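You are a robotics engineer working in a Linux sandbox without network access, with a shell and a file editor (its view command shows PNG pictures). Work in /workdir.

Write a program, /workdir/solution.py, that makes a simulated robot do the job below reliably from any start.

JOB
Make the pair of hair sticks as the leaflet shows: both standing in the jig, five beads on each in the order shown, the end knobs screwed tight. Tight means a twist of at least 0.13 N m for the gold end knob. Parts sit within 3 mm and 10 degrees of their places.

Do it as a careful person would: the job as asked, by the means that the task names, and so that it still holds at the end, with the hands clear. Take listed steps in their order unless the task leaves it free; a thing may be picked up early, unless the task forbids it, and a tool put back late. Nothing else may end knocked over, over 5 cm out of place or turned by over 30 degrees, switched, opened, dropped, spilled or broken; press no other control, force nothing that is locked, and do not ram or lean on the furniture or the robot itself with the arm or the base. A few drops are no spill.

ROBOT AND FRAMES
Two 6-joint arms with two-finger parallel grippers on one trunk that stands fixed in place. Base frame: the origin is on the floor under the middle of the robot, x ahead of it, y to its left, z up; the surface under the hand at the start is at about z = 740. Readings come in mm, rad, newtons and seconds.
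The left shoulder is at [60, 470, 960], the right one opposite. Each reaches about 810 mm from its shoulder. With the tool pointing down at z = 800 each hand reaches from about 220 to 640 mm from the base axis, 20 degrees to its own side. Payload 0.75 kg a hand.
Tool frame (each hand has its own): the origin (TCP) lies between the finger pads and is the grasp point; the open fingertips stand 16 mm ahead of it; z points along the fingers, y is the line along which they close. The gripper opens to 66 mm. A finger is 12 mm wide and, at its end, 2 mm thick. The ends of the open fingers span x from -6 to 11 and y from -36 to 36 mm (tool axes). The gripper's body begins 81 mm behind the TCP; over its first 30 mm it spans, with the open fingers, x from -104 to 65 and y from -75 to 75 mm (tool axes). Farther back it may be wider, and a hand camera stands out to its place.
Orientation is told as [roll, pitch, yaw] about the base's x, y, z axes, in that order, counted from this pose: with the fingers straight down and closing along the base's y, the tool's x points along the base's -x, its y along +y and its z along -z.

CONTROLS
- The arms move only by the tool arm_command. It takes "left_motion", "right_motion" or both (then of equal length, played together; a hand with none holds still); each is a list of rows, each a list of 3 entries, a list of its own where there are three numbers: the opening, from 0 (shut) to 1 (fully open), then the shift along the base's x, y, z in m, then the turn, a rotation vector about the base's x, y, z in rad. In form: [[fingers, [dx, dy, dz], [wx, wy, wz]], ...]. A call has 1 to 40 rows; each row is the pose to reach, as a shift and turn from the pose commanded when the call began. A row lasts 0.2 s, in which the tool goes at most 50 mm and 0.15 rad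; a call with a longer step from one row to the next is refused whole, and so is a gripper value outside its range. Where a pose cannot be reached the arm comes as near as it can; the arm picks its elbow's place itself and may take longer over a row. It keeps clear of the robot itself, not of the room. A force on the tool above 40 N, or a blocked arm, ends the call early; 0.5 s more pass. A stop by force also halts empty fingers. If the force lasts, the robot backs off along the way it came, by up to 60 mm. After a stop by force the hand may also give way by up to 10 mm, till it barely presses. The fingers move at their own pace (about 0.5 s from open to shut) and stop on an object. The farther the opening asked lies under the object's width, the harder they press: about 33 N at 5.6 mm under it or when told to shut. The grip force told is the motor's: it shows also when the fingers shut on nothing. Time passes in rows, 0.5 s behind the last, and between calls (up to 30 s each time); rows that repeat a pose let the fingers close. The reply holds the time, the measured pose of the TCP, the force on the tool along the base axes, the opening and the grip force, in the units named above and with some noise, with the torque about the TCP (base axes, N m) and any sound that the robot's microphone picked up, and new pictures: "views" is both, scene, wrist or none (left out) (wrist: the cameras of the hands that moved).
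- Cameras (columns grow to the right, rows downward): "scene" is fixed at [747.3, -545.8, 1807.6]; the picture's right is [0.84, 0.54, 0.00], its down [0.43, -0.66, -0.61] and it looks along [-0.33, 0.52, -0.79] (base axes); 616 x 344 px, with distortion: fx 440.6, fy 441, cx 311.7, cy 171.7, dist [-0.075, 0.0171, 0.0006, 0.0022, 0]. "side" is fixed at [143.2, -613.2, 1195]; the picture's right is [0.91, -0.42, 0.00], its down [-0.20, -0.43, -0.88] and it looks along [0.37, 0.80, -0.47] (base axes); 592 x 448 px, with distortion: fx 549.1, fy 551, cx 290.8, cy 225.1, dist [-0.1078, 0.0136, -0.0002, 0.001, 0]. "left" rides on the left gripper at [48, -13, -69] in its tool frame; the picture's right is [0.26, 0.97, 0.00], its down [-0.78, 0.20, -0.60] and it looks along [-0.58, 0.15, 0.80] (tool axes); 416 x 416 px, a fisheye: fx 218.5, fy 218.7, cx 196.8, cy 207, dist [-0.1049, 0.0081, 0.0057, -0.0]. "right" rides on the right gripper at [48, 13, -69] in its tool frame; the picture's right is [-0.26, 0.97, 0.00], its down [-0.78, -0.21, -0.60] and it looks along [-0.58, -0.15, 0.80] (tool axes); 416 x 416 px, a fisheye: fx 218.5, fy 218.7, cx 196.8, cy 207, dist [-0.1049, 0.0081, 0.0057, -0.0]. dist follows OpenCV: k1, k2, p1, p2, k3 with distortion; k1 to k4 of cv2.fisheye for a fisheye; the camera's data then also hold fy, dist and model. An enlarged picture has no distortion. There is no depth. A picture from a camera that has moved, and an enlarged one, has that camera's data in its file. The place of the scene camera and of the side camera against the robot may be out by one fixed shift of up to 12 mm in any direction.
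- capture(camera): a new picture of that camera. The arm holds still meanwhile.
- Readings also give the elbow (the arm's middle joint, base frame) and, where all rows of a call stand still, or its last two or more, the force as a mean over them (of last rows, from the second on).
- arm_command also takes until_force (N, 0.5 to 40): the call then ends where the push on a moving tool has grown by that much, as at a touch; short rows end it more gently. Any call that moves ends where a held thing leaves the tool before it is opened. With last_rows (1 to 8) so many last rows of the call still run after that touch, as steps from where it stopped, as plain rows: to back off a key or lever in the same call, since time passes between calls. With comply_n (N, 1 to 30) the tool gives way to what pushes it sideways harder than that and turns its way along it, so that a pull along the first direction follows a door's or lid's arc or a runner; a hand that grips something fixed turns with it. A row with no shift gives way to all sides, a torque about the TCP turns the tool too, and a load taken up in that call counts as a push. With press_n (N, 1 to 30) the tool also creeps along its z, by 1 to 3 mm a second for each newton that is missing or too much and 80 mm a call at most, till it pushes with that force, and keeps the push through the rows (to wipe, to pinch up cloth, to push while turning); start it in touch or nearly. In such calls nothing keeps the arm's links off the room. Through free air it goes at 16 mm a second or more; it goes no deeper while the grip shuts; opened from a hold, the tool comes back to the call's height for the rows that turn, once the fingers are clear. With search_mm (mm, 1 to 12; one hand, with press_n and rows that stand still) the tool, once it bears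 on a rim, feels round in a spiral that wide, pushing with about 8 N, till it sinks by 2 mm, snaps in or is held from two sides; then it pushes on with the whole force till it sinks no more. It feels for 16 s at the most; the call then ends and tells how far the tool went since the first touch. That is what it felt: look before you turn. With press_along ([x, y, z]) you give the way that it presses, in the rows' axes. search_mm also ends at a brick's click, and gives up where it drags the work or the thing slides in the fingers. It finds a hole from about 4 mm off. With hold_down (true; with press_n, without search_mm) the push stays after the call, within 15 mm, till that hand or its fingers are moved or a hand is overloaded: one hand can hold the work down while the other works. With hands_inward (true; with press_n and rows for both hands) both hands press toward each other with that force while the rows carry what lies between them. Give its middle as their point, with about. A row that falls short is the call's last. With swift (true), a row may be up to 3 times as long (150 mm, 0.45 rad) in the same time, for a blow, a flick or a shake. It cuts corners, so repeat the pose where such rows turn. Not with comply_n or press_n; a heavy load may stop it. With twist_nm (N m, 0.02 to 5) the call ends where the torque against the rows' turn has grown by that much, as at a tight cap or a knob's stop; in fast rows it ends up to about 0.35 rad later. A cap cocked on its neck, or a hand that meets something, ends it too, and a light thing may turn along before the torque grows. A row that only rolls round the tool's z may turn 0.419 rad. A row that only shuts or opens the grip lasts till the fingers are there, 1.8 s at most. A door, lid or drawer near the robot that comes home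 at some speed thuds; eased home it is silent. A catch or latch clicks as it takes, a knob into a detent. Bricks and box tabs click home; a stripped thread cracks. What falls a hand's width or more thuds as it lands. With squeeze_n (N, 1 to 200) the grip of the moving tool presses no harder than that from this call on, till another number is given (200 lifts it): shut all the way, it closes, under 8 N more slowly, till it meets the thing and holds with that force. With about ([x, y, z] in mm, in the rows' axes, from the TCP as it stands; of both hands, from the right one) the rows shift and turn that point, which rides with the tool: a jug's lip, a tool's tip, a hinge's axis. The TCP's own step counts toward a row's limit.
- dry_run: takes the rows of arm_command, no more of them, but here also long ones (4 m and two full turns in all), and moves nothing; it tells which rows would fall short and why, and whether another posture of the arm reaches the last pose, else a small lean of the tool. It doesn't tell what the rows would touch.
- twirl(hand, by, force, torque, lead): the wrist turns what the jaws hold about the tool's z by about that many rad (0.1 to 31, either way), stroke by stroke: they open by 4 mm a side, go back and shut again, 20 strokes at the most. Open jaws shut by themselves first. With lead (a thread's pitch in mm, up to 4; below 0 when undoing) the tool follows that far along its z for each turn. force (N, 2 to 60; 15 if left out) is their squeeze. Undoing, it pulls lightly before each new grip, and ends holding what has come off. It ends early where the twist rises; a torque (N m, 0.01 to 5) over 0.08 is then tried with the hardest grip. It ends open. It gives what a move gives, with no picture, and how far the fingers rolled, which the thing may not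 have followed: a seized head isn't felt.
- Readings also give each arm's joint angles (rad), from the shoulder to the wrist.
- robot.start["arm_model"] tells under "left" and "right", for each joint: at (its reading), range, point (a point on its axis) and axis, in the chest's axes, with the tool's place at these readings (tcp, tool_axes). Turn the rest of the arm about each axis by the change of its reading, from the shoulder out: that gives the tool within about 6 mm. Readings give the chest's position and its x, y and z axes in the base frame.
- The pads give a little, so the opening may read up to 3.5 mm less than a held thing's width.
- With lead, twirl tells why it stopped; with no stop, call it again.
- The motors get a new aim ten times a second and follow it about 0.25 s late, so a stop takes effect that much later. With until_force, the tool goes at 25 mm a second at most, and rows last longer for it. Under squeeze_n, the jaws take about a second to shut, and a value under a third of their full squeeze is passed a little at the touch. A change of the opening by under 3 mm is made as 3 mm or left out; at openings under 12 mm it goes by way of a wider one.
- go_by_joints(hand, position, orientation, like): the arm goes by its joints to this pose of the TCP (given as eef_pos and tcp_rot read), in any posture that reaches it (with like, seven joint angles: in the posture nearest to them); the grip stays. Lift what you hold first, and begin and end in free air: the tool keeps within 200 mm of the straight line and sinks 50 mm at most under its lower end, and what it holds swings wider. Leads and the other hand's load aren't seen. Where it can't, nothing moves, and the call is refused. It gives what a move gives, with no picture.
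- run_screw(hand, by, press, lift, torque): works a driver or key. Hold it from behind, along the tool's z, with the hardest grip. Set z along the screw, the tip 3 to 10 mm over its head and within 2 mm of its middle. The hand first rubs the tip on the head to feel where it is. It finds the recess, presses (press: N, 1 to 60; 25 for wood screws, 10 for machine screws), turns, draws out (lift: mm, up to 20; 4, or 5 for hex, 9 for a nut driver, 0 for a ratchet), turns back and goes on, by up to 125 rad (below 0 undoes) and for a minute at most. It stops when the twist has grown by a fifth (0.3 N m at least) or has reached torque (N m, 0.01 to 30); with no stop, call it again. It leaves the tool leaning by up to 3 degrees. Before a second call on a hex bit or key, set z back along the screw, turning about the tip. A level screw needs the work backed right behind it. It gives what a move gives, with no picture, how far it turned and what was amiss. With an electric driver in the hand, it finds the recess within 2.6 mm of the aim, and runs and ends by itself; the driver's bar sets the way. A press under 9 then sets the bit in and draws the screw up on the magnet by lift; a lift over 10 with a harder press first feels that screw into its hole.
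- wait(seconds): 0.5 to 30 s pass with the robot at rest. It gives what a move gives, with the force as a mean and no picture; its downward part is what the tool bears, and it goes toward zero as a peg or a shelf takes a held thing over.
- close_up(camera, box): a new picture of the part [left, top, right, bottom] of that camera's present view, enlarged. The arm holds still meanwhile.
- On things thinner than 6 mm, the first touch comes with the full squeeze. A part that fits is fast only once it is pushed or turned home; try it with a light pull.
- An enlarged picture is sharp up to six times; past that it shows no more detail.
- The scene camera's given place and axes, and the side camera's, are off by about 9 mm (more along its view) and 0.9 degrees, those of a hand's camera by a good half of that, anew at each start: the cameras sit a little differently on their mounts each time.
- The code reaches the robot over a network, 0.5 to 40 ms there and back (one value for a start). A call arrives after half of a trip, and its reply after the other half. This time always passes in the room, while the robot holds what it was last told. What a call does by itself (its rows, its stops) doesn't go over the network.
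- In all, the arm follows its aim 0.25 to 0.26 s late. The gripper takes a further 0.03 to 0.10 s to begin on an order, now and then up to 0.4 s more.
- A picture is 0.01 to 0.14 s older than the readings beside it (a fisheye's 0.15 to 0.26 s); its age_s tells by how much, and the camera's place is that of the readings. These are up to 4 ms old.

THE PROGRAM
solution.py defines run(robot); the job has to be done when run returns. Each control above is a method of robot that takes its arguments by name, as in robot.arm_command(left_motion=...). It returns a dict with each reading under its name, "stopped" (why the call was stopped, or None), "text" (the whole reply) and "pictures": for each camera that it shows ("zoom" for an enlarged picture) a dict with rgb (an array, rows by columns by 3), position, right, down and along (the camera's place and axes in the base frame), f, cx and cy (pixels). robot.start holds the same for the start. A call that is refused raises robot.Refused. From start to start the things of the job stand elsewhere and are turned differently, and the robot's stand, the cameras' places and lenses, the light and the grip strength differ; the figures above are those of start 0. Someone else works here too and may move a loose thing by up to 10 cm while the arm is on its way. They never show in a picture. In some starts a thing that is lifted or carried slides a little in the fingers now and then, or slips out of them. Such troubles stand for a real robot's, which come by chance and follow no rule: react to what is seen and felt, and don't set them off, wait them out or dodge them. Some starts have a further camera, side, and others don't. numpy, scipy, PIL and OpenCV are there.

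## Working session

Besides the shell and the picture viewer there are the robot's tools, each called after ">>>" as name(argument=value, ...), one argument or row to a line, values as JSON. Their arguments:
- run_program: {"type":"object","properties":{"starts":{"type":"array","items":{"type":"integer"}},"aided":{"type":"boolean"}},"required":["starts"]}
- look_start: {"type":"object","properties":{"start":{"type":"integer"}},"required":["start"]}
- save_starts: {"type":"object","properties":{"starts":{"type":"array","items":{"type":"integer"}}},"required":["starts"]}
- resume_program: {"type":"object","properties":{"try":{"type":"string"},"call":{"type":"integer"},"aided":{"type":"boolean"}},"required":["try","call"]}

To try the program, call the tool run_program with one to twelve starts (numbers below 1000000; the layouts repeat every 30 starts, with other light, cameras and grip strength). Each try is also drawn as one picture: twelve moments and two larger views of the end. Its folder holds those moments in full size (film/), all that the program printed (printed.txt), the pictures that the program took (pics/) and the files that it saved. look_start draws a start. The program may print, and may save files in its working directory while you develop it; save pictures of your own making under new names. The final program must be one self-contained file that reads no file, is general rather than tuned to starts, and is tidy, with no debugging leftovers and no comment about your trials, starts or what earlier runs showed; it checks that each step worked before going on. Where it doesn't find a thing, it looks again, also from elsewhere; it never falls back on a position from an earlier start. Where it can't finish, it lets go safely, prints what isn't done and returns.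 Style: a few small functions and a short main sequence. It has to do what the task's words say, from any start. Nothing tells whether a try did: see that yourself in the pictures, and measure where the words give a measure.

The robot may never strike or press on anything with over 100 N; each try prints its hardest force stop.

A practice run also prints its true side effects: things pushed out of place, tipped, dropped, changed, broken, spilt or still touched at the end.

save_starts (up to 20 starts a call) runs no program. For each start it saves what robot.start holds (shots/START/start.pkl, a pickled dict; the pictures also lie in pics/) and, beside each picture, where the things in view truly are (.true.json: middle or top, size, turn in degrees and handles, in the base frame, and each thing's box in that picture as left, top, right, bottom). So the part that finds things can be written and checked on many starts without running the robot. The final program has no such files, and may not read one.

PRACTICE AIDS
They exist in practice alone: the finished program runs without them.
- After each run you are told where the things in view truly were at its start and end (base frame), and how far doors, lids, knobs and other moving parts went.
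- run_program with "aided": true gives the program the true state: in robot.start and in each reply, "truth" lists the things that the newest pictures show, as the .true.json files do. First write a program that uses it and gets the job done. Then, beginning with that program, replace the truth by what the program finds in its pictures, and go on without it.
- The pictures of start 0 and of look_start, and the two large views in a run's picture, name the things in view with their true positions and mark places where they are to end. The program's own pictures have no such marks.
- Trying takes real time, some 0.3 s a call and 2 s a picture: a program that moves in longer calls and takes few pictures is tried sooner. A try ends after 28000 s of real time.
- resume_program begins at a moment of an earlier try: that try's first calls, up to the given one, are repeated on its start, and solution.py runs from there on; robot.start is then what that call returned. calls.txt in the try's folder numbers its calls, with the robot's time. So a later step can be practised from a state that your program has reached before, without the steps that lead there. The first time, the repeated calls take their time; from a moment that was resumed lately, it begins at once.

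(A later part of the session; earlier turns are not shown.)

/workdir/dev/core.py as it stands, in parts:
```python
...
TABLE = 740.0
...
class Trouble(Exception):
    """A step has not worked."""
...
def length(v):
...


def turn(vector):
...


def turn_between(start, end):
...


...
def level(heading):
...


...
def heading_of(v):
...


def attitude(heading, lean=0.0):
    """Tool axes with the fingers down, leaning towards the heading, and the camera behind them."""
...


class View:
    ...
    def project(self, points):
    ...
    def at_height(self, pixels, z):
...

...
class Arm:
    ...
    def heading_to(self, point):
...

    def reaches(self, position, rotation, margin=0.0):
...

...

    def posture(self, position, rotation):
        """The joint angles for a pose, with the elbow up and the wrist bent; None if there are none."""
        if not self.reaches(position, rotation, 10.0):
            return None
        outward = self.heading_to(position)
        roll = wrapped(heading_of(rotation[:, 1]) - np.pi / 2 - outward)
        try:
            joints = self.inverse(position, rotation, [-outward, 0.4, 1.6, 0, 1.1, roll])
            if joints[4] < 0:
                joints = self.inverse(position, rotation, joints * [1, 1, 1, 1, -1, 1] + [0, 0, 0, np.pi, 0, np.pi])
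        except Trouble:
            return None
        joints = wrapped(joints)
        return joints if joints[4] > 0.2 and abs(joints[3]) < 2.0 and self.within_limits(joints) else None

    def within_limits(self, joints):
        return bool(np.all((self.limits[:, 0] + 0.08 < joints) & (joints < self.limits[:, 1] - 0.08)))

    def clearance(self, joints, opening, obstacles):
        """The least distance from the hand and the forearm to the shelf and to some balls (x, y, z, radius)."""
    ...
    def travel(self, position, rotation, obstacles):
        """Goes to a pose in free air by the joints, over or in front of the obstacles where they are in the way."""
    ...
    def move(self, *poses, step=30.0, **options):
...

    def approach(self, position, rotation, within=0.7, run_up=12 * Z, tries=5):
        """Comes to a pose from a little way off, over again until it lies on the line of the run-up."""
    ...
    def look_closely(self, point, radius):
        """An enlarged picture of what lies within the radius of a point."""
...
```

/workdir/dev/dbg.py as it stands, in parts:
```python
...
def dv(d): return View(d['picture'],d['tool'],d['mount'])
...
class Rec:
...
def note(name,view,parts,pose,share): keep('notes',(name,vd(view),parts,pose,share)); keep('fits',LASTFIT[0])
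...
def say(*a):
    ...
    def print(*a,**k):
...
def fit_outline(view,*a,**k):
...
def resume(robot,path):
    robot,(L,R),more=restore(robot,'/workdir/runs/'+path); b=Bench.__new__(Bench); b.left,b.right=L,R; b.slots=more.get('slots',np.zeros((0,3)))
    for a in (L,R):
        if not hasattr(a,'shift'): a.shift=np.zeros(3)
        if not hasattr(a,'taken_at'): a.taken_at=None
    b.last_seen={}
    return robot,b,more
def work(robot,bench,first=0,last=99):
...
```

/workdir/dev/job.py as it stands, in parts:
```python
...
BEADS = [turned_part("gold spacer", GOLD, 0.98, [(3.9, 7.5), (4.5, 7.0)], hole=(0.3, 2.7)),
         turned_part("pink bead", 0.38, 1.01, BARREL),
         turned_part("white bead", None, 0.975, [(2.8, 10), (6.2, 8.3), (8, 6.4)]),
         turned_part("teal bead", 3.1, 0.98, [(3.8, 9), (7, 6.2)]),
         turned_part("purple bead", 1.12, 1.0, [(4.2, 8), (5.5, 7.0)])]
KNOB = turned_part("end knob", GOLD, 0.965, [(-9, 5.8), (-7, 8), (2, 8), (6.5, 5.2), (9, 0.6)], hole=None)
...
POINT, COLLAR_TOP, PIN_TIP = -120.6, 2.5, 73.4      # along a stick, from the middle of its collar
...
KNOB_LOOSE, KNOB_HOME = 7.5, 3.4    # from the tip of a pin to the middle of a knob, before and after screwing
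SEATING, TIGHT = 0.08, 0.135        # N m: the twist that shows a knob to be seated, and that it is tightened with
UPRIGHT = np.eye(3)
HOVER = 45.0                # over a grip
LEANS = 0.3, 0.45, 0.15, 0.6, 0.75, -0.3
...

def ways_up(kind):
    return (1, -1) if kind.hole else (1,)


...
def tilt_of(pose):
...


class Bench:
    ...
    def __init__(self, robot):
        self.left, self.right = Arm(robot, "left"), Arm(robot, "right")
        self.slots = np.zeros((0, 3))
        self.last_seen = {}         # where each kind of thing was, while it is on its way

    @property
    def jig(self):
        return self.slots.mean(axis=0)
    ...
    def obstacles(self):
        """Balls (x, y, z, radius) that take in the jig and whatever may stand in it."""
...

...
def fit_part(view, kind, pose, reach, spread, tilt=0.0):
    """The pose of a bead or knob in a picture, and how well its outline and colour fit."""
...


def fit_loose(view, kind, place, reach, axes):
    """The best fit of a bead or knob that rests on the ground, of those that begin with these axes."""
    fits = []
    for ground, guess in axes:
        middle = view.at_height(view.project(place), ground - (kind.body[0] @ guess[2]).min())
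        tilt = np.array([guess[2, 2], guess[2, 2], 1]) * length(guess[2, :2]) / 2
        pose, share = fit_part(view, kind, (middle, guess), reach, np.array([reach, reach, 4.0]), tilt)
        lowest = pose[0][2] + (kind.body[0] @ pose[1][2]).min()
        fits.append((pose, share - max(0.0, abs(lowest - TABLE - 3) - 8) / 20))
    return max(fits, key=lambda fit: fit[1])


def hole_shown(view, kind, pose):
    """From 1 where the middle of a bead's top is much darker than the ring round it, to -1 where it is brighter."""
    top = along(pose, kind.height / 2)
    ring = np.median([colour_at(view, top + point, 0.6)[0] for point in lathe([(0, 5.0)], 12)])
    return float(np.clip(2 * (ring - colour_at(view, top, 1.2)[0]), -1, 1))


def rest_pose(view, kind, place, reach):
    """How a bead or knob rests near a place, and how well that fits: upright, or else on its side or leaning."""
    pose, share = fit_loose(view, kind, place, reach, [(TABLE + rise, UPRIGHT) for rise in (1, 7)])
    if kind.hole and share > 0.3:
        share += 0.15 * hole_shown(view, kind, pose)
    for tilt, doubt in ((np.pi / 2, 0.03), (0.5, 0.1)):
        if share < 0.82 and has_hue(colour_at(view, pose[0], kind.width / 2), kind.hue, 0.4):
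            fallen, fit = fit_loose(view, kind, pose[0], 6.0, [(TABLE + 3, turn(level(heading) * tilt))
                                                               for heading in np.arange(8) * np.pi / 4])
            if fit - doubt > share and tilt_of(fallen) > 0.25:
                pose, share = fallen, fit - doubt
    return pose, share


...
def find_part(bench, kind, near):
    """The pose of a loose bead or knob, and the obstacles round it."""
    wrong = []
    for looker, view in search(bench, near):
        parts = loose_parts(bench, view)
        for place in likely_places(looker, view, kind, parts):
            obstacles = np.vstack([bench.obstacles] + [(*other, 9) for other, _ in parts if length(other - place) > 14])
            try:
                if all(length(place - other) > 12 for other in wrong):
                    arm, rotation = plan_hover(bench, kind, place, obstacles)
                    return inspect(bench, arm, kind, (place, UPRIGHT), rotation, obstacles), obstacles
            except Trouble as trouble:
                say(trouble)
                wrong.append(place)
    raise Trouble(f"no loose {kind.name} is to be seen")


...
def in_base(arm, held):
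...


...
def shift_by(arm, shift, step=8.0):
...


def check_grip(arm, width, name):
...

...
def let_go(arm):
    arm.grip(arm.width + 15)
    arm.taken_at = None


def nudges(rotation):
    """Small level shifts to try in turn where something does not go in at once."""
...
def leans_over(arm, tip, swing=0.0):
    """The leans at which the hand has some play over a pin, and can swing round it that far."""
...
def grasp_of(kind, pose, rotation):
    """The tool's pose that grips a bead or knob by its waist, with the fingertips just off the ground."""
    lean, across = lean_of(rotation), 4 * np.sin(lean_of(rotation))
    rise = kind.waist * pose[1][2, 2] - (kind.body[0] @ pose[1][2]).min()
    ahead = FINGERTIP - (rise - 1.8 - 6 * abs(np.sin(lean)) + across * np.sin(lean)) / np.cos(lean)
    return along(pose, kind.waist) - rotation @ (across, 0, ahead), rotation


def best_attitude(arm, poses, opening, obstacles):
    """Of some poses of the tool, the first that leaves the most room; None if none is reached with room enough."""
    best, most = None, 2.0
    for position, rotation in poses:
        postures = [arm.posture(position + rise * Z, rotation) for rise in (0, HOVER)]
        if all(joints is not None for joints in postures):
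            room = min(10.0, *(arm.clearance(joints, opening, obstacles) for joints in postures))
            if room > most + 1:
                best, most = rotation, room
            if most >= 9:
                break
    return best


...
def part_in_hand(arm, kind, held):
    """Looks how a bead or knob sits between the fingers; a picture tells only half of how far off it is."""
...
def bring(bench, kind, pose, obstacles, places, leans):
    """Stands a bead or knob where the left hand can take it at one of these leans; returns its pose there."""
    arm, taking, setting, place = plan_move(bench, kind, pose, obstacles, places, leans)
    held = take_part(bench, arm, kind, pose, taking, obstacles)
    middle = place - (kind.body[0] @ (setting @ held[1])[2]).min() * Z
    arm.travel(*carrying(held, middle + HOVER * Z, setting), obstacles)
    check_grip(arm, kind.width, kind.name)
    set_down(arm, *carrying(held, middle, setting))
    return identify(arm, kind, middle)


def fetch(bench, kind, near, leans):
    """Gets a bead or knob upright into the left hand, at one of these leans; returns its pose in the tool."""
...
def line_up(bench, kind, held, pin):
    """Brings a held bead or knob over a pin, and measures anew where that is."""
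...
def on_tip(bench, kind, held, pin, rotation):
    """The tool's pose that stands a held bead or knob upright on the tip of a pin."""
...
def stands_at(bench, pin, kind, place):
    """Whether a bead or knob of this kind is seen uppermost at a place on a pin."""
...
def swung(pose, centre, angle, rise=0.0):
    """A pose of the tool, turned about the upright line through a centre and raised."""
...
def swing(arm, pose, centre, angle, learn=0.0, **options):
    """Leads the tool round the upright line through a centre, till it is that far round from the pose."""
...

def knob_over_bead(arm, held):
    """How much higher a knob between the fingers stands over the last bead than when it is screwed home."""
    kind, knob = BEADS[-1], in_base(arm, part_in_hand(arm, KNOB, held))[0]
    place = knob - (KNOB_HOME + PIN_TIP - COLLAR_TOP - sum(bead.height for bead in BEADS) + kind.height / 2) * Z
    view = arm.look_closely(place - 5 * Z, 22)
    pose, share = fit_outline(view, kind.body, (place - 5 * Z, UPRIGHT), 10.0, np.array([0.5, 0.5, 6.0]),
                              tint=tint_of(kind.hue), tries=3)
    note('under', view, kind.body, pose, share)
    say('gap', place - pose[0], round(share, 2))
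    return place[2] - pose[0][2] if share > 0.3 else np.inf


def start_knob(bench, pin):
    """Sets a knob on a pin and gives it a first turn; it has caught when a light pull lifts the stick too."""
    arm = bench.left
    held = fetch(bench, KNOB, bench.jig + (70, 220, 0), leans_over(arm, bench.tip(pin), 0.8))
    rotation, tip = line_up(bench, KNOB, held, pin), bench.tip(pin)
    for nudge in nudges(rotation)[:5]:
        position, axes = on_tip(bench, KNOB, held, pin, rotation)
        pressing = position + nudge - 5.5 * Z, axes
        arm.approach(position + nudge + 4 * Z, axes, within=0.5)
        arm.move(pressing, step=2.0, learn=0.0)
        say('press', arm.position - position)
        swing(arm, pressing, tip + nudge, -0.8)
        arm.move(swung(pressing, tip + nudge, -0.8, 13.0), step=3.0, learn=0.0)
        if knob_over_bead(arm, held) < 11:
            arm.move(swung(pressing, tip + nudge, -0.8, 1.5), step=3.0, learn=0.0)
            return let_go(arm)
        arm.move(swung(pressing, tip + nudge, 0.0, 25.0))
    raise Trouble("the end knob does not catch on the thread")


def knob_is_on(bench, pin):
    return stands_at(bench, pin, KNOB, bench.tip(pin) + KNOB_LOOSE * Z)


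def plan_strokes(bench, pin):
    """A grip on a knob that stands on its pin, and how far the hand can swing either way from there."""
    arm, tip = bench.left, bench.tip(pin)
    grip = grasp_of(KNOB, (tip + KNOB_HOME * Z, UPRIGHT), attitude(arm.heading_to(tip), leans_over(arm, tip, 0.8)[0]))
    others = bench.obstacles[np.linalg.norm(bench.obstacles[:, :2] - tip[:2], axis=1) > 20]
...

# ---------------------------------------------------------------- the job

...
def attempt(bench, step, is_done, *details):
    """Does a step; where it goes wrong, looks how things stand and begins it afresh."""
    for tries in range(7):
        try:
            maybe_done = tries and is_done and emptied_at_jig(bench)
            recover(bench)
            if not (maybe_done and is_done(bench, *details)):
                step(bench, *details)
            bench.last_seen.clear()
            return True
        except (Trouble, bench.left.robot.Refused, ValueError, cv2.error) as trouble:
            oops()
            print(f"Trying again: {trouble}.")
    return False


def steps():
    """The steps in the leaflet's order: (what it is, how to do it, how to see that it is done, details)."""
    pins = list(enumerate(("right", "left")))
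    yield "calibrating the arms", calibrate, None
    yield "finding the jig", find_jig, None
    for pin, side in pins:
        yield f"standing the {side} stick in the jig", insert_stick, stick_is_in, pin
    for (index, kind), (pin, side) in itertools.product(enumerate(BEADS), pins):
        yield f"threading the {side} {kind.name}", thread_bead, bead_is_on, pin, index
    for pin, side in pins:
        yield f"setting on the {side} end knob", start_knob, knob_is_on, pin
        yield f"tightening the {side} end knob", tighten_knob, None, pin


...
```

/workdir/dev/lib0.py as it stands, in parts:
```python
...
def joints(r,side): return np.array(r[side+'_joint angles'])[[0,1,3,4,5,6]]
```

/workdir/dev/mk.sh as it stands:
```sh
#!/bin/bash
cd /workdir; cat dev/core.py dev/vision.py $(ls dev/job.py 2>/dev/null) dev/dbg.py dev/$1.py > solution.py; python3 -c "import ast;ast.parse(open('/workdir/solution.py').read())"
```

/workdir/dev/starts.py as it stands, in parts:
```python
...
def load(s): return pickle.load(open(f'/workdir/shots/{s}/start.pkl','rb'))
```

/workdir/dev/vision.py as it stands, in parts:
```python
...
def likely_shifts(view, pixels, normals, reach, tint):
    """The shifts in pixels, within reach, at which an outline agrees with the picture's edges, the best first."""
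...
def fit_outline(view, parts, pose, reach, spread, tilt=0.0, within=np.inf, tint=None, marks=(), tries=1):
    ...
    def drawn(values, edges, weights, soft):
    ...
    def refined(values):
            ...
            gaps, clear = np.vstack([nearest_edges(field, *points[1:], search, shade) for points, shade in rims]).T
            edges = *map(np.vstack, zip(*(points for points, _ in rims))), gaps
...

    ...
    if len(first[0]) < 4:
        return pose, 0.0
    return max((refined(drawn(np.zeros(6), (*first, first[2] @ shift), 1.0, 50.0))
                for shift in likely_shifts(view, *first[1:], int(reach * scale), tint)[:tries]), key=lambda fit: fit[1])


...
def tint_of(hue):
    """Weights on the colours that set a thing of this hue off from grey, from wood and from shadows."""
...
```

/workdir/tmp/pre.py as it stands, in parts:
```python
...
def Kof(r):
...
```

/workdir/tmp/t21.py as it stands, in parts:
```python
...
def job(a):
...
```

View /workdir/tmp/m.png

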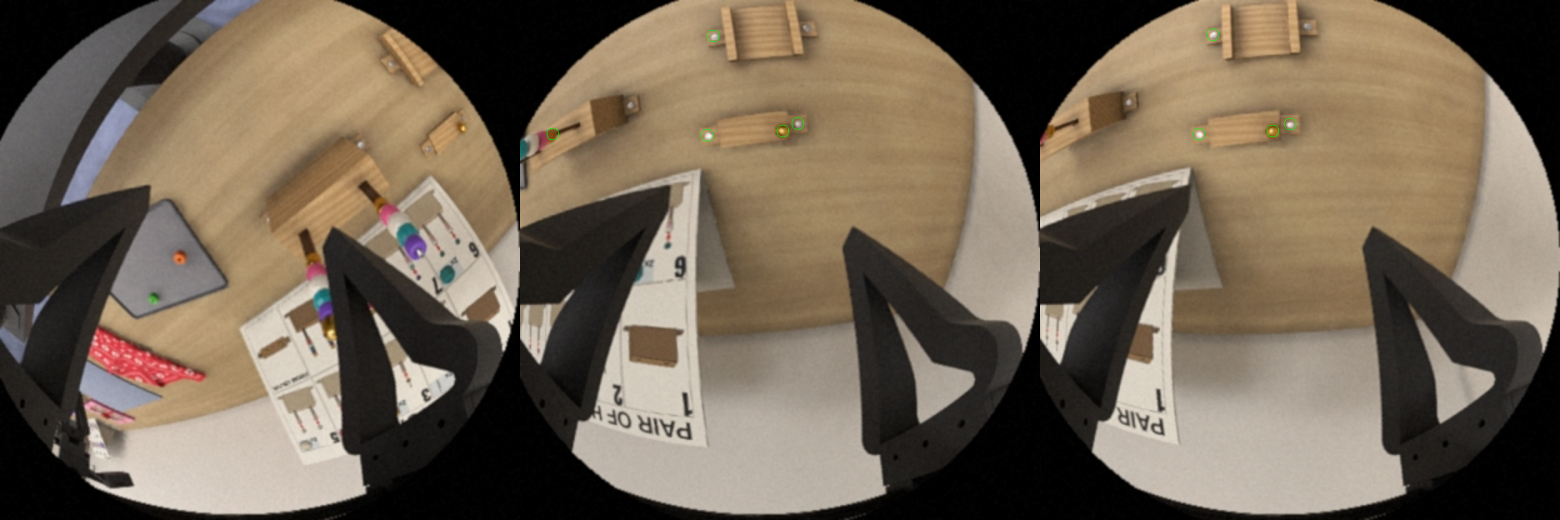

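```bash
cd /workdir; python3 - <<'E'
s=open('dev/job.py').read()
def rep(a,b,n=1):
    global s
    assert s.count(a)>=1,a
    s=s.replace(a,b)
# lying fits
rep('''            fallen, fit = fit_loose(view, kind, pose[0], 6.0, [(TABLE + 3, turn(level(heading) * tilt))
                                                               for heading in np.arange(8) * np.pi / 4])
''','''            guesses = [(TABLE + 3, turn(level(heading) * tilt)) for heading in np.arange(0, 6.2, np.pi / (8 if tilt > 1 else 4))]
            fallen, _ = fit_loose(view, kind, pose[0], 6.0, guesses)
            fallen, fit = fit_loose(view, kind, fallen[0], 3.0, [(TABLE + 3, fallen[1])])
''')
# obstacles
rep('''        self.last_seen = {}         # where each kind of thing was, while it is on its way
''','''        self.last_seen = {}         # where each kind of thing was, while it is on its way
        self.setbacks = 0           # how often the present step has been begun afresh
        self.thread_left = None     # rad that a knob on a pin has still to be turned in long strokes
''')
rep('''            obstacles = np.vstack([bench.obstacles] + [(*other, 9) for other, _ in parts if length(other - place) > 14])
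''','''            obstacles = np.vstack([bench.obstacles] + [(*other, 9 - 4 * bench.setbacks)
                                                       for other, _ in parts if length(other - place) > 14])
''')
rep('''    for tries in range(7):
        try:
            maybe_done = tries and is_done''','''    for bench.setbacks in range(7):
        try:
            maybe_done = bench.setbacks and is_done''')
rep('''postures = [arm.posture(position + rise * Z, rotation) for rise in (0, HOVER)]''','''postures = [arm.posture(position + rise * Z, rotation, play=6.0) for rise in (0, HOVER)]''')
rep('arm.grip(arm.width + 15)','arm.grip(max(arm.width, 13.0) + 15)')
rep('''SEATING, TIGHT = 0.08, 0.135        # N m: the twist that shows a knob to be seated, and that it is tightened with
''','''SEATING, TIGHT = 0.08, 0.135        # N m: the twist that shows a knob to be seated, and that it is tightened with
RUN_DOWN, SHORT = 35.5, 0.35        # rad: nearly all the turn that a knob's thread takes, and half a short stroke
''')
a=s.index('def knob_over_bead'); b=s.index('# ---------------------------------------------------------------- the job')
s=s[:a]+'''def knob_over_bead(arm, held):
    """How much higher a knob between the fingers stands over the last bead than when it is screwed home."""
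    kind, knob = BEADS[-1], in_base(arm, part_in_hand(arm, KNOB, held))[0]
    place = knob - (KNOB_HOME + PIN_TIP - COLLAR_TOP - sum(bead.height for bead in BEADS) + kind.height / 2) * Z
    view = arm.look_closely(place - 6 * Z, 22)
    pose, share = fit_outline(view, kind.body, (place - 6 * Z, UPRIGHT), 11.0, np.array([0.5, 0.5, 6.0]),
                              tint=tint_of(kind.hue), tries=3)
    note('under', view, kind.body, pose, share)
    say('gap', place - pose[0], round(share, 2))
    return place[2] - pose[0][2] if share > 0.3 else np.inf


def start_knob(bench, pin):
    """Sets a knob on a pin and gives it a first turn; it has caught when a light pull lifts the stick too."""
    arm = bench.left
    held = fetch(bench, KNOB, bench.jig + (70, 220, 0), leans_over(arm, bench.tip(pin), 0.8))
    rotation, tip = line_up(bench, KNOB, held, pin), bench.tip(pin)
    bench.thread_left = RUN_DOWN
    for nudge in nudges(rotation):
        position, axes = on_tip(bench, KNOB, held, pin, rotation)
        pressing = position + nudge - 5.5 * Z, axes
        arm.approach(position + nudge + 3 * Z, axes, within=0.5)
        arm.move(pressing, step=2.0, learn=0.0)
        say('press', arm.position - position)
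        swing(arm, pressing, tip + nudge, -0.8)
        arm.move(swung(pressing, tip + nudge, -0.8, 17.0), step=3.0, learn=0.0)
        if knob_over_bead(arm, held) < 7.5:
            arm.move(swung(pressing, tip + nudge, -0.8, 1.5), step=3.0, learn=0.0)
            let_go(arm)
            return shift_by(arm, 35 * Z)
        arm.move(swung(pressing, tip + nudge, 0.0, 25.0))
    raise Trouble("the end knob does not catch on the thread")


def knob_is_on(bench, pin):
    return stands_at(bench, pin, KNOB, bench.tip(pin) + (KNOB_LOOSE + KNOB_HOME) / 2 * Z)


def plan_strokes(bench, pin):
    """A grip on a knob that stands on its pin, and how far the hand can swing either way from there."""
    arm, tip = bench.left, bench.tip(pin)
    rotation = attitude(arm.heading_to(tip), leans_over(arm, tip, 0.8)[0])
    grip = grasp_of(KNOB, (tip + (KNOB_HOME + 1.5) * Z, UPRIGHT), rotation)
    others = bench.obstacles[np.linalg.norm(bench.obstacles[:, :2] - tip[:2], axis=1) > 20]
    for reach in np.arange(1.4, 0.3, -0.1):
        poses = [swung(grip, tip, angle, 5.0) for angle in np.linspace(-reach, reach, 9)]
        postures = [arm.posture(*pose, play=3.0) for pose in poses]
        if (reach < 0.85 or arm.reaches(*poses[0], 28.0)) and all(
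                joints is not None and arm.clearance(joints, 32.0, others) > 10 for joints in postures):
            return grip, reach
    raise Trouble("there is no room to turn the end knob")


def grip_knob(arm, grip, tip, angle):
    swing(arm, grip, tip, angle, learn=0.4)
    miss = arm.position - swung(grip, tip, angle)[0]
    if length(miss) > 2:
        arm.approach(*swung(grip, tip, angle))
    say('grip', miss, arm.position - swung(grip, tip, angle)[0])
    arm.grip(0)
    check_grip(arm, KNOB.width, KNOB.name)


def stroke(arm, grip, tip, reach, twist):
    """Turns a knob clockwise by twice the reach at most; tells whether the twist stopped the hand."""
    grip_knob(arm, grip, tip, reach)
    swing(arm, grip, tip, -reach, twist_nm=twist)
    stopped, end = bool(arm.reply["stopped"]), turn_between(grip[1], arm.rotation)[2]
    say('stroke', twist, round(reach, 2), round(end, 2), arm.reply['left_ft_torque'][2], stopped, arm.width, arm.position - swung(grip, tip, end)[0])
    let_go(arm)
    return stopped


def run_down(bench, grip, tip, reach):
    """Turns a knob to its seat. The last strokes are short, as a seated knob rolls out of fingers that turn on."""
    while bench.thread_left > -12:
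        size = float(np.clip(bench.thread_left / 2, SHORT, reach))
        bench.thread_left -= 2 * size
        if stroke(bench.left, grip, tip, size, SEATING) and stroke(bench.left, grip, tip, SHORT, SEATING):
            break
    bench.thread_left = 0.0


def tighten_knob(bench, pin):
    """Screws a knob home and tight, and leaves its stick upright."""
    arm, tip, rises = bench.left, bench.tip(pin), []
    grip, reach = plan_strokes(bench, pin)
    arm.opening = 30.0
    arm.travel(grip[0] + 35 * Z, grip[1], bench.obstacles)
    arm.approach(*grip)
    run_down(bench, grip, tip, reach)
    felt = [stroke(arm, grip, tip, SHORT, TIGHT) for _ in range(4)]
    for way in (1, -1):
        grip_knob(arm, grip, tip, way * min(reach, 0.8))
        rises.append(knob_over_bead(arm, ((tip + KNOB_HOME * Z - grip[0]) @ grip[1], grip[1].T)))
        let_go(arm)
    shift_by(arm, 35 * Z)
    if min(rises) > 1.5:
        raise Trouble("the end knob is not screwed home")
    if not any(felt):
        print("The fingers slipped on the seated end knob before they felt the full twist.")


def screw_on_knob(bench, pin):
    if bench.thread_left is None or not knob_is_on(bench, pin):
        start_knob(bench, pin)
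        say('knob is on', knob_is_on(bench, pin))
    tighten_knob(bench, pin)
    say('knob is on', knob_is_on(bench, pin))
    bench.thread_left = None


'''+s[b:]
rep('''        yield f"setting on the {side} end knob", start_knob, knob_is_on, pin
        yield f"tightening the {side} end knob", tighten_knob, None, pin
''','''        yield f"screwing on the {side} end knob", screw_on_knob, None, pin
''')
open('dev/job.py','w').write(s)
s=open('dev/core.py').read()
rep('''    def posture(self, position, rotation):
        """The joint angles for a pose, with the elbow up and the wrist bent; None if there are none."""
        if not self.reaches(position, rotation, 10.0):''','''    def posture(self, position, rotation, play=0.0):
        """The joint angles for a pose, with the elbow up, the wrist bent and some mm of play; None if there are none."""
        if not self.reaches(position, rotation, 7.0 + play):''')
rep('''        return joints if joints[4] > 0.2 and abs(joints[3]) < 2.0 and self.within_limits(joints) else None

    def within_limits(self, joints):
        return bool(np.all((self.limits[:, 0] + 0.08 < joints) & (joints < self.limits[:, 1] - 0.08)))''','''        margin = 0.06 + play / 100
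        return joints if joints[4] > 0.1 + margin and abs(joints[3]) < 2.1 - margin and self.within_limits(joints, margin) else None

    def within_limits(self, joints, margin=0.03):
        return bool(np.all((self.limits[:, 0] + margin < joints) & (joints < self.limits[:, 1] - margin)))''')
open('dev/core.py','w').write(s)
s=open('dev/dbg.py').read()
rep("    b.last_seen={}\n","    b.last_seen={}; b.setbacks=0; b.thread_left=None\n")
open('dev/dbg.py','w').write(s)
E
cat > tmp/a.py <<'E'
exec(open('/workdir/tmp/pre.py').read())
K=Kof('043_start93')
for i in (191,192,198,204,210):
    name,d,parts,pose,share=K['notes'][i]; v=dv(d)
    for k in (KNOB,BEADS[0]):
        p,s=rest_pose(v,k,pose[0],10.); print(i,k.name,p[0],round(tilt_of(p),2),round(heading_of(p[1][:,2]),2),round(s,2))
E
python3 tmp/a.py; OMP_NUM_THREADS=1 OPENBLAS_NUM_THREADS=1 timeout 550 python3 tmp/t21.py
```

```text
191 end knob [524.73 235.33 749.54] 1.57 -1.96 0.93
191 gold spacer [521.55 236.96 754.54] 0.71 2.2 0.51
192 end knob [526.29 235.57 750.85] 1.57 -1.95 0.87
192 gold spacer [527.93 241.18 754.74] 1.57 1.19 0.31
198 end knob [526.05 235.25 750.65] 1.57 -1.96 0.87
198 gold spacer [527.58 240.61 754.8 ] 1.57 1.19 0.35
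204 end knob [526.16 235.2  750.43] 1.57 -1.96 0.86
204 gold spacer [527.72 240.65 754.66] 1.57 1.19 0.36
210 end knob [525.98 235.3  750.73] 1.57 -1.95 0.87
210 gold spacer [527.52 240.69 754.96] 1.57 1.19 0.36
gold spacer 49 share 0.88 0.94 margin 0.11 hole 1.0 1.0 t 5.6
pink bead 20 share 0.99 1.04 margin 0.99 hole 1.0 1.0 t 0.4
white bead 27 share 1.03 1.09 margin 1.03 hole 0.87 0.98 t 0.2
teal bead 18 share 0.96 1.01 margin 0.96 hole 1.0 1.0 t 0.2
purple bead 18 share 1.0 1.05 margin 1.0 hole 1.0 1.0 t 0.3
(61, 219, 'end') end knob [0.42 0.88 0.64] t0.00 h0.00
(61, 223, 'end') end knob [0.66 0.9  0.41] t0.00 h0.00
(63, 63, 'end') gold spacer [0.9  0.68 0.5 ] t0.00 h0.00
(63, 194, 'end') end knob [0.45 0.87 0.65] t0.00 h0.00
(65, 60, 'end') gold spacer [0.9  0.66 0.28] t0.00 h0.00
(65, 206, 'far') end knob [0.61 0.85 0.38] t0.00 h0.00
(65, 226, 'end') end knob [0.6  0.66 0.38] t1.57 h2.48
(65, 227, 'end') gold spacer [0.6  0.5  0.51] t0.63 h-3.03
(65, 231, 'end') end knob [0.68 0.9  0.54] t0.00 h0.00
(73, 189, 'end') end knob [0.43 0.85 0.76] t0.00 h0.00
(73, 190, 'end') end knob [0.41 0.93 0.72] t0.00 h0.00
(79, 158, 'end') end knob [0.14 0.84 0.6 ] t0.00 h0.00
(79, 173, 'end') end knob [0.44 0.87 0.67] t0.00 h0.00
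(79, 174, 'end') end knob [0.52 0.88 0.68] t0.00 h0.00
```

```bash
cd /workdir; cat > tmp/a.py <<'E'
exec(open('/workdir/tmp/pre.py').read())
KN=pickle.load(open('tmp/knobs.pkl','rb'))
for s,i,name,d,pose in KN:
    if s==65 and i in (226,227):
        v=dv(d); p,sh=fit_loose(v,KNOB,pose[0],10.,[(TABLE+r,UPRIGHT) for r in (1,7)]); print('up',p[0],sh,'was',pose[0],pose[1][:,2])
        for h in np.arange(8)*np.pi/4:
            q,f=fit_loose(v,KNOB,p[0],6.,[(TABLE+3,turn(level(h)*.5))]); out=[(q[0],round(tilt_of(q),2),round(heading_of(q[1][:,2]),2),round(f,2))]
            if f>.5:
                for _ in range(2):
                    q,f=fit_loose(v,KNOB,q[0],3.,[(TABLE+3,q[1])]); out.append((q[0],round(tilt_of(q),2),round(heading_of(q[1][:,2]),2),round(f,2)))
            print(round(h,2),*out)
E
python3 tmp/a.py
```

```text
up [542.51 253.52 747.72] 0.565443126115236 was [535.48 254.55 756.66] [-0.5   0.19  0.84]
0.0 (array([540.73, 252.07, 751.09]), 0.53, -1.36, np.float64(0.53)) (array([540.11, 252.23, 751.94]), 0.53, -1.38, np.float64(0.57)) (array([539.81, 252.24, 752.38]), 0.56, -1.33, np.float64(0.55))
0.79 (array([540.67, 253.07, 751.51]), 0.48, -0.67, np.float64(0.49))
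1.57 (array([539.69, 253.58, 752.31]), 0.4, -0.12, np.float64(0.48))
2.36 (array([538.18, 254.34, 752.76]), 0.48, 0.73, np.float64(0.52)) (array([537.42, 254.33, 753.85]), 0.48, 0.7, np.float64(0.51)) (array([536.26, 254.43, 755.37]), 0.46, 0.75, np.float64(0.5))
3.14 (array([536.34, 254.38, 755.37]), 0.55, 2.68, np.float64(0.86)) (array([535.33, 254.48, 756.75]), 0.59, 2.75, np.float64(0.94)) (array([535.22, 254.49, 756.91]), 0.6, 2.76, np.float64(0.94))
3.93 (array([535.4 , 254.48, 756.66]), 0.58, 2.74, np.float64(0.92)) (array([535.21, 254.5 , 756.92]), 0.59, 2.76, np.float64(0.94)) (array([535.19, 254.5 , 756.96]), 0.6, 2.76, np.float64(0.94))
4.71 (array([535.31, 254.73, 755.61]), 0.52, 3.07, np.float64(0.65)) (array([534.77, 254.76, 757.37]), 0.46, -3.14, np.float64(0.83)) (array([534.72, 254.78, 757.45]), 0.46, -3.14, np.float64(0.82))
5.5 (array([537.94, 253.54, 752.75]), 0.42, -2.75, np.float64(0.71)) (array([534.95, 254.69, 757.14]), 0.45, -3.13, np.float64(0.84)) (array([534.61, 254.79, 757.59]), 0.49, 3.05, np.float64(0.95))
up [542.84 253.73 747.35] 0.5047903835336721 was [535.39 254.45 756.72] [-0.54  0.04  0.84]
0.0 (array([539.68, 252.43, 751.94]), 0.53, -1.66, np.float64(0.55)) (array([539.75, 253.09, 751.03]), 0.41, -2.18, np.float64(0.58)) (array([539.43, 253.2 , 751.36]), 0.39, -2.32, np.float64(0.64))
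0.79 (array([540.98, 252.77, 751.49]), 0.48, -0.87, np.float64(0.56)) (array([541.1 , 252.77, 751.3 ]), 0.5, -0.89, np.float64(0.52)) (array([540.95, 252.78, 751.5 ]), 0.51, -0.82, np.float64(0.53))
1.57 (array([541.7 , 253.65, 750.72]), 0.47, 0.14, np.float64(0.47))
2.36 (array([539.87, 254.07, 751.3 ]), 0.22, 1.84, np.float64(0.59)) (array([539.9 , 254.06, 751.28]), 0.22, 2.07, np.float64(0.62)) (array([539.7 , 254.07, 751.38]), 0.24, 2.27, np.float64(0.63))
3.14 (array([541.08, 254.95, 750.81]), 0.53, 1.65, np.float64(0.52)) (array([541.88, 254.74, 749.47]), 0.59, 1.58, np.float64(0.69)) (array([540.33, 254.89, 751.81]), 0.56, 1.56, np.float64(0.56))
3.93 (array([535.22, 254.44, 756.87]), 0.56, 2.85, np.float64(0.95)) (array([535.3 , 254.42, 756.82]), 0.61, 2.82, np.float64(0.95)) (array([537.77, 254.12, 752.62]), 0.61, 2.73, np.float64(0.81))
4.71 (array([534.99, 254.59, 757.17]), 0.56, 3.05, np.float64(0.95)) (array([536.48, 254.41, 753.98]), 0.44, 3.02, np.float64(0.59)) (array([534.97, 254.52, 757.15]), 0.54, 2.96, np.float64(0.95))
5.5 (array([535.01, 254.59, 757.17]), 0.56, 3.07, np.float64(0.95)) (array([536.72, 254.36, 753.69]), 0.48, 3.0, np.float64(0.58)) (array([534.97, 254.56, 757.16]), 0.54, 3.0, np.float64(0.95))
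```

```bash
cd /workdir; python3 - <<'E'
s=open('dev/job.py').read()
def rep(a,b,n=1):
    global s
    assert s.count(a)>=1,a
    s=s.replace(a,b)
a=s.index('def fit_loose'); b=s.index('def hole_shown')
s=s[:a]+'''def fit_loose(view, kind, place, reach, guesses):
    """The best fit of a bead or knob that rests on the ground, from some guesses (height of the ground, axes)."""
    def fitted(middle, axes, reach):
        tilt = np.array([axes[2, 2], axes[2, 2], 1]) * length(axes[2, :2]) / 2
        pose, share = fit_part(view, kind, (middle, axes), reach, np.array([reach, reach, 4.0]), tilt)
        return pose, share - max(0.0, abs(pose[0][2] - rise_of(kind, pose[1]) - TABLE - 3) - 8) / 20

    first = best_fit(fitted(view.at_height(view.project(place), ground + rise_of(kind, axes)), axes, reach)
                     for ground, axes in guesses)
    return best_fit([first, fitted(*first[0], 3.0)]) if tilt_of(first[0]) > 0 else first


'''+s[b:]
rep('''            fallen, _ = fit_loose(view, kind, pose[0], 6.0, guesses)
            fallen, fit = fit_loose(view, kind, fallen[0], 3.0, [(TABLE + 3, fallen[1])])
''','''            fallen, fit = fit_loose(view, kind, pose[0], 6.0, guesses)
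''')
rep('''def ways_up(kind):''','''def rise_of(kind, axes):
    """How high the middle of a bead or knob is over the ground that it rests on."""
    return -(kind.body[0] @ axes[2]).min()


def ways_up(kind):''')
rep("rise = kind.waist * pose[1][2, 2] - (kind.body[0] @ pose[1][2]).min()","rise = kind.waist * pose[1][2, 2] + rise_of(kind, pose[1])")
rep("middle = place - (kind.body[0] @ (setting @ held[1])[2]).min() * Z","middle = place + rise_of(kind, setting @ held[1]) * Z")
open('dev/job.py','w').write(s)
s=open('dev/vision.py').read()
rep('''    return max((refined(drawn(np.zeros(6), (*first, first[2] @ shift), 1.0, 50.0))
                for shift in likely_shifts(view, *first[1:], int(reach * scale), tint)[:tries]), key=lambda fit: fit[1])
''','''    return best_fit(refined(drawn(np.zeros(6), (*first, first[2] @ shift), 1.0, 50.0))
                    for shift in likely_shifts(view, *first[1:], int(reach * scale), tint)[:tries])


def best_fit(fits):
    return max(fits, key=lambda fit: fit[1])
''')
open('dev/vision.py','w').write(s)
E
cat > tmp/a.py <<'E'
exec(open('/workdir/tmp/pre.py').read())
K=Kof('043_start93'); KN=pickle.load(open('tmp/knobs.pkl','rb'))
L=[(i,)+K['notes'][i][1:4:2] for i in (191,192,198,210)]+[((s,i),d,pose) for s,i,name,d,pose in KN if (s,i) in ((65,226),(65,227),(63,63),(65,60),(73,206),(73,245))]
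for i,d,pose in L:
    v=dv(d); print(i,end=' ')
    for k in (KNOB,BEADS[0]):
        p,s=rest_pose(v,k,pose[0]+(3,-2,0),10.); print(k.name,p[0],round(tilt_of(p),2),round(heading_of(p[1][:,2]),2),round(s,2),end=' | ')
    print()
E
python3 tmp/a.py; dev/mk.sh w
```

```text
191 end knob [524.77 235.32 749.48] 1.57 -1.96 0.93 | gold spacer [521.42 237.06 754.74] 0.71 2.07 0.55 | 
192 end knob [526.29 235.58 750.87] 1.57 -1.95 0.87 | gold spacer [527.81 241.22 755.58] 1.57 1.18 0.37 | 
198 end knob [526.05 235.24 750.63] 1.57 -1.96 0.88 | gold spacer [527.63 240.88 755.21] 1.57 1.19 0.37 | 
210 end knob [525.98 235.31 750.74] 1.57 -1.95 0.87 | gold spacer [527.57 241.04 755.57] 1.57 1.19 0.38 | 
(63, 63) end knob [ 420.41 -136.    745.64] 0.42 -3.11 0.79 | gold spacer [ 418.7  -136.22  748.09] 0.0 0.0 0.9 | 
(65, 60) end knob [359.11  61.23 743.16] 0.35 2.43 0.77 | gold spacer [357.87  62.28 745.86] 0.0 0.0 0.9 | 
(65, 226) end knob [534.57 254.8  757.64] 0.49 3.06 0.85 | gold spacer [537.09 254.17 753.83] 0.6 -2.85 0.58 | 
(65, 227) end knob [534.88 254.6  757.33] 0.56 3.03 0.85 | gold spacer [536.08 254.62 755.01] 0.61 -3.07 0.61 | 
(73, 206) end knob [453.04 377.3  746.68] 1.57 -2.22 0.9 | gold spacer [447.38 378.11 756.6 ] 0.42 2.2 0.48 | 
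(73, 245) end knob [311.07  62.24 749.78] 1.57 -2.52 0.92 | gold spacer [309.53  66.44 755.76] 1.57 2.23 0.45 | 
```

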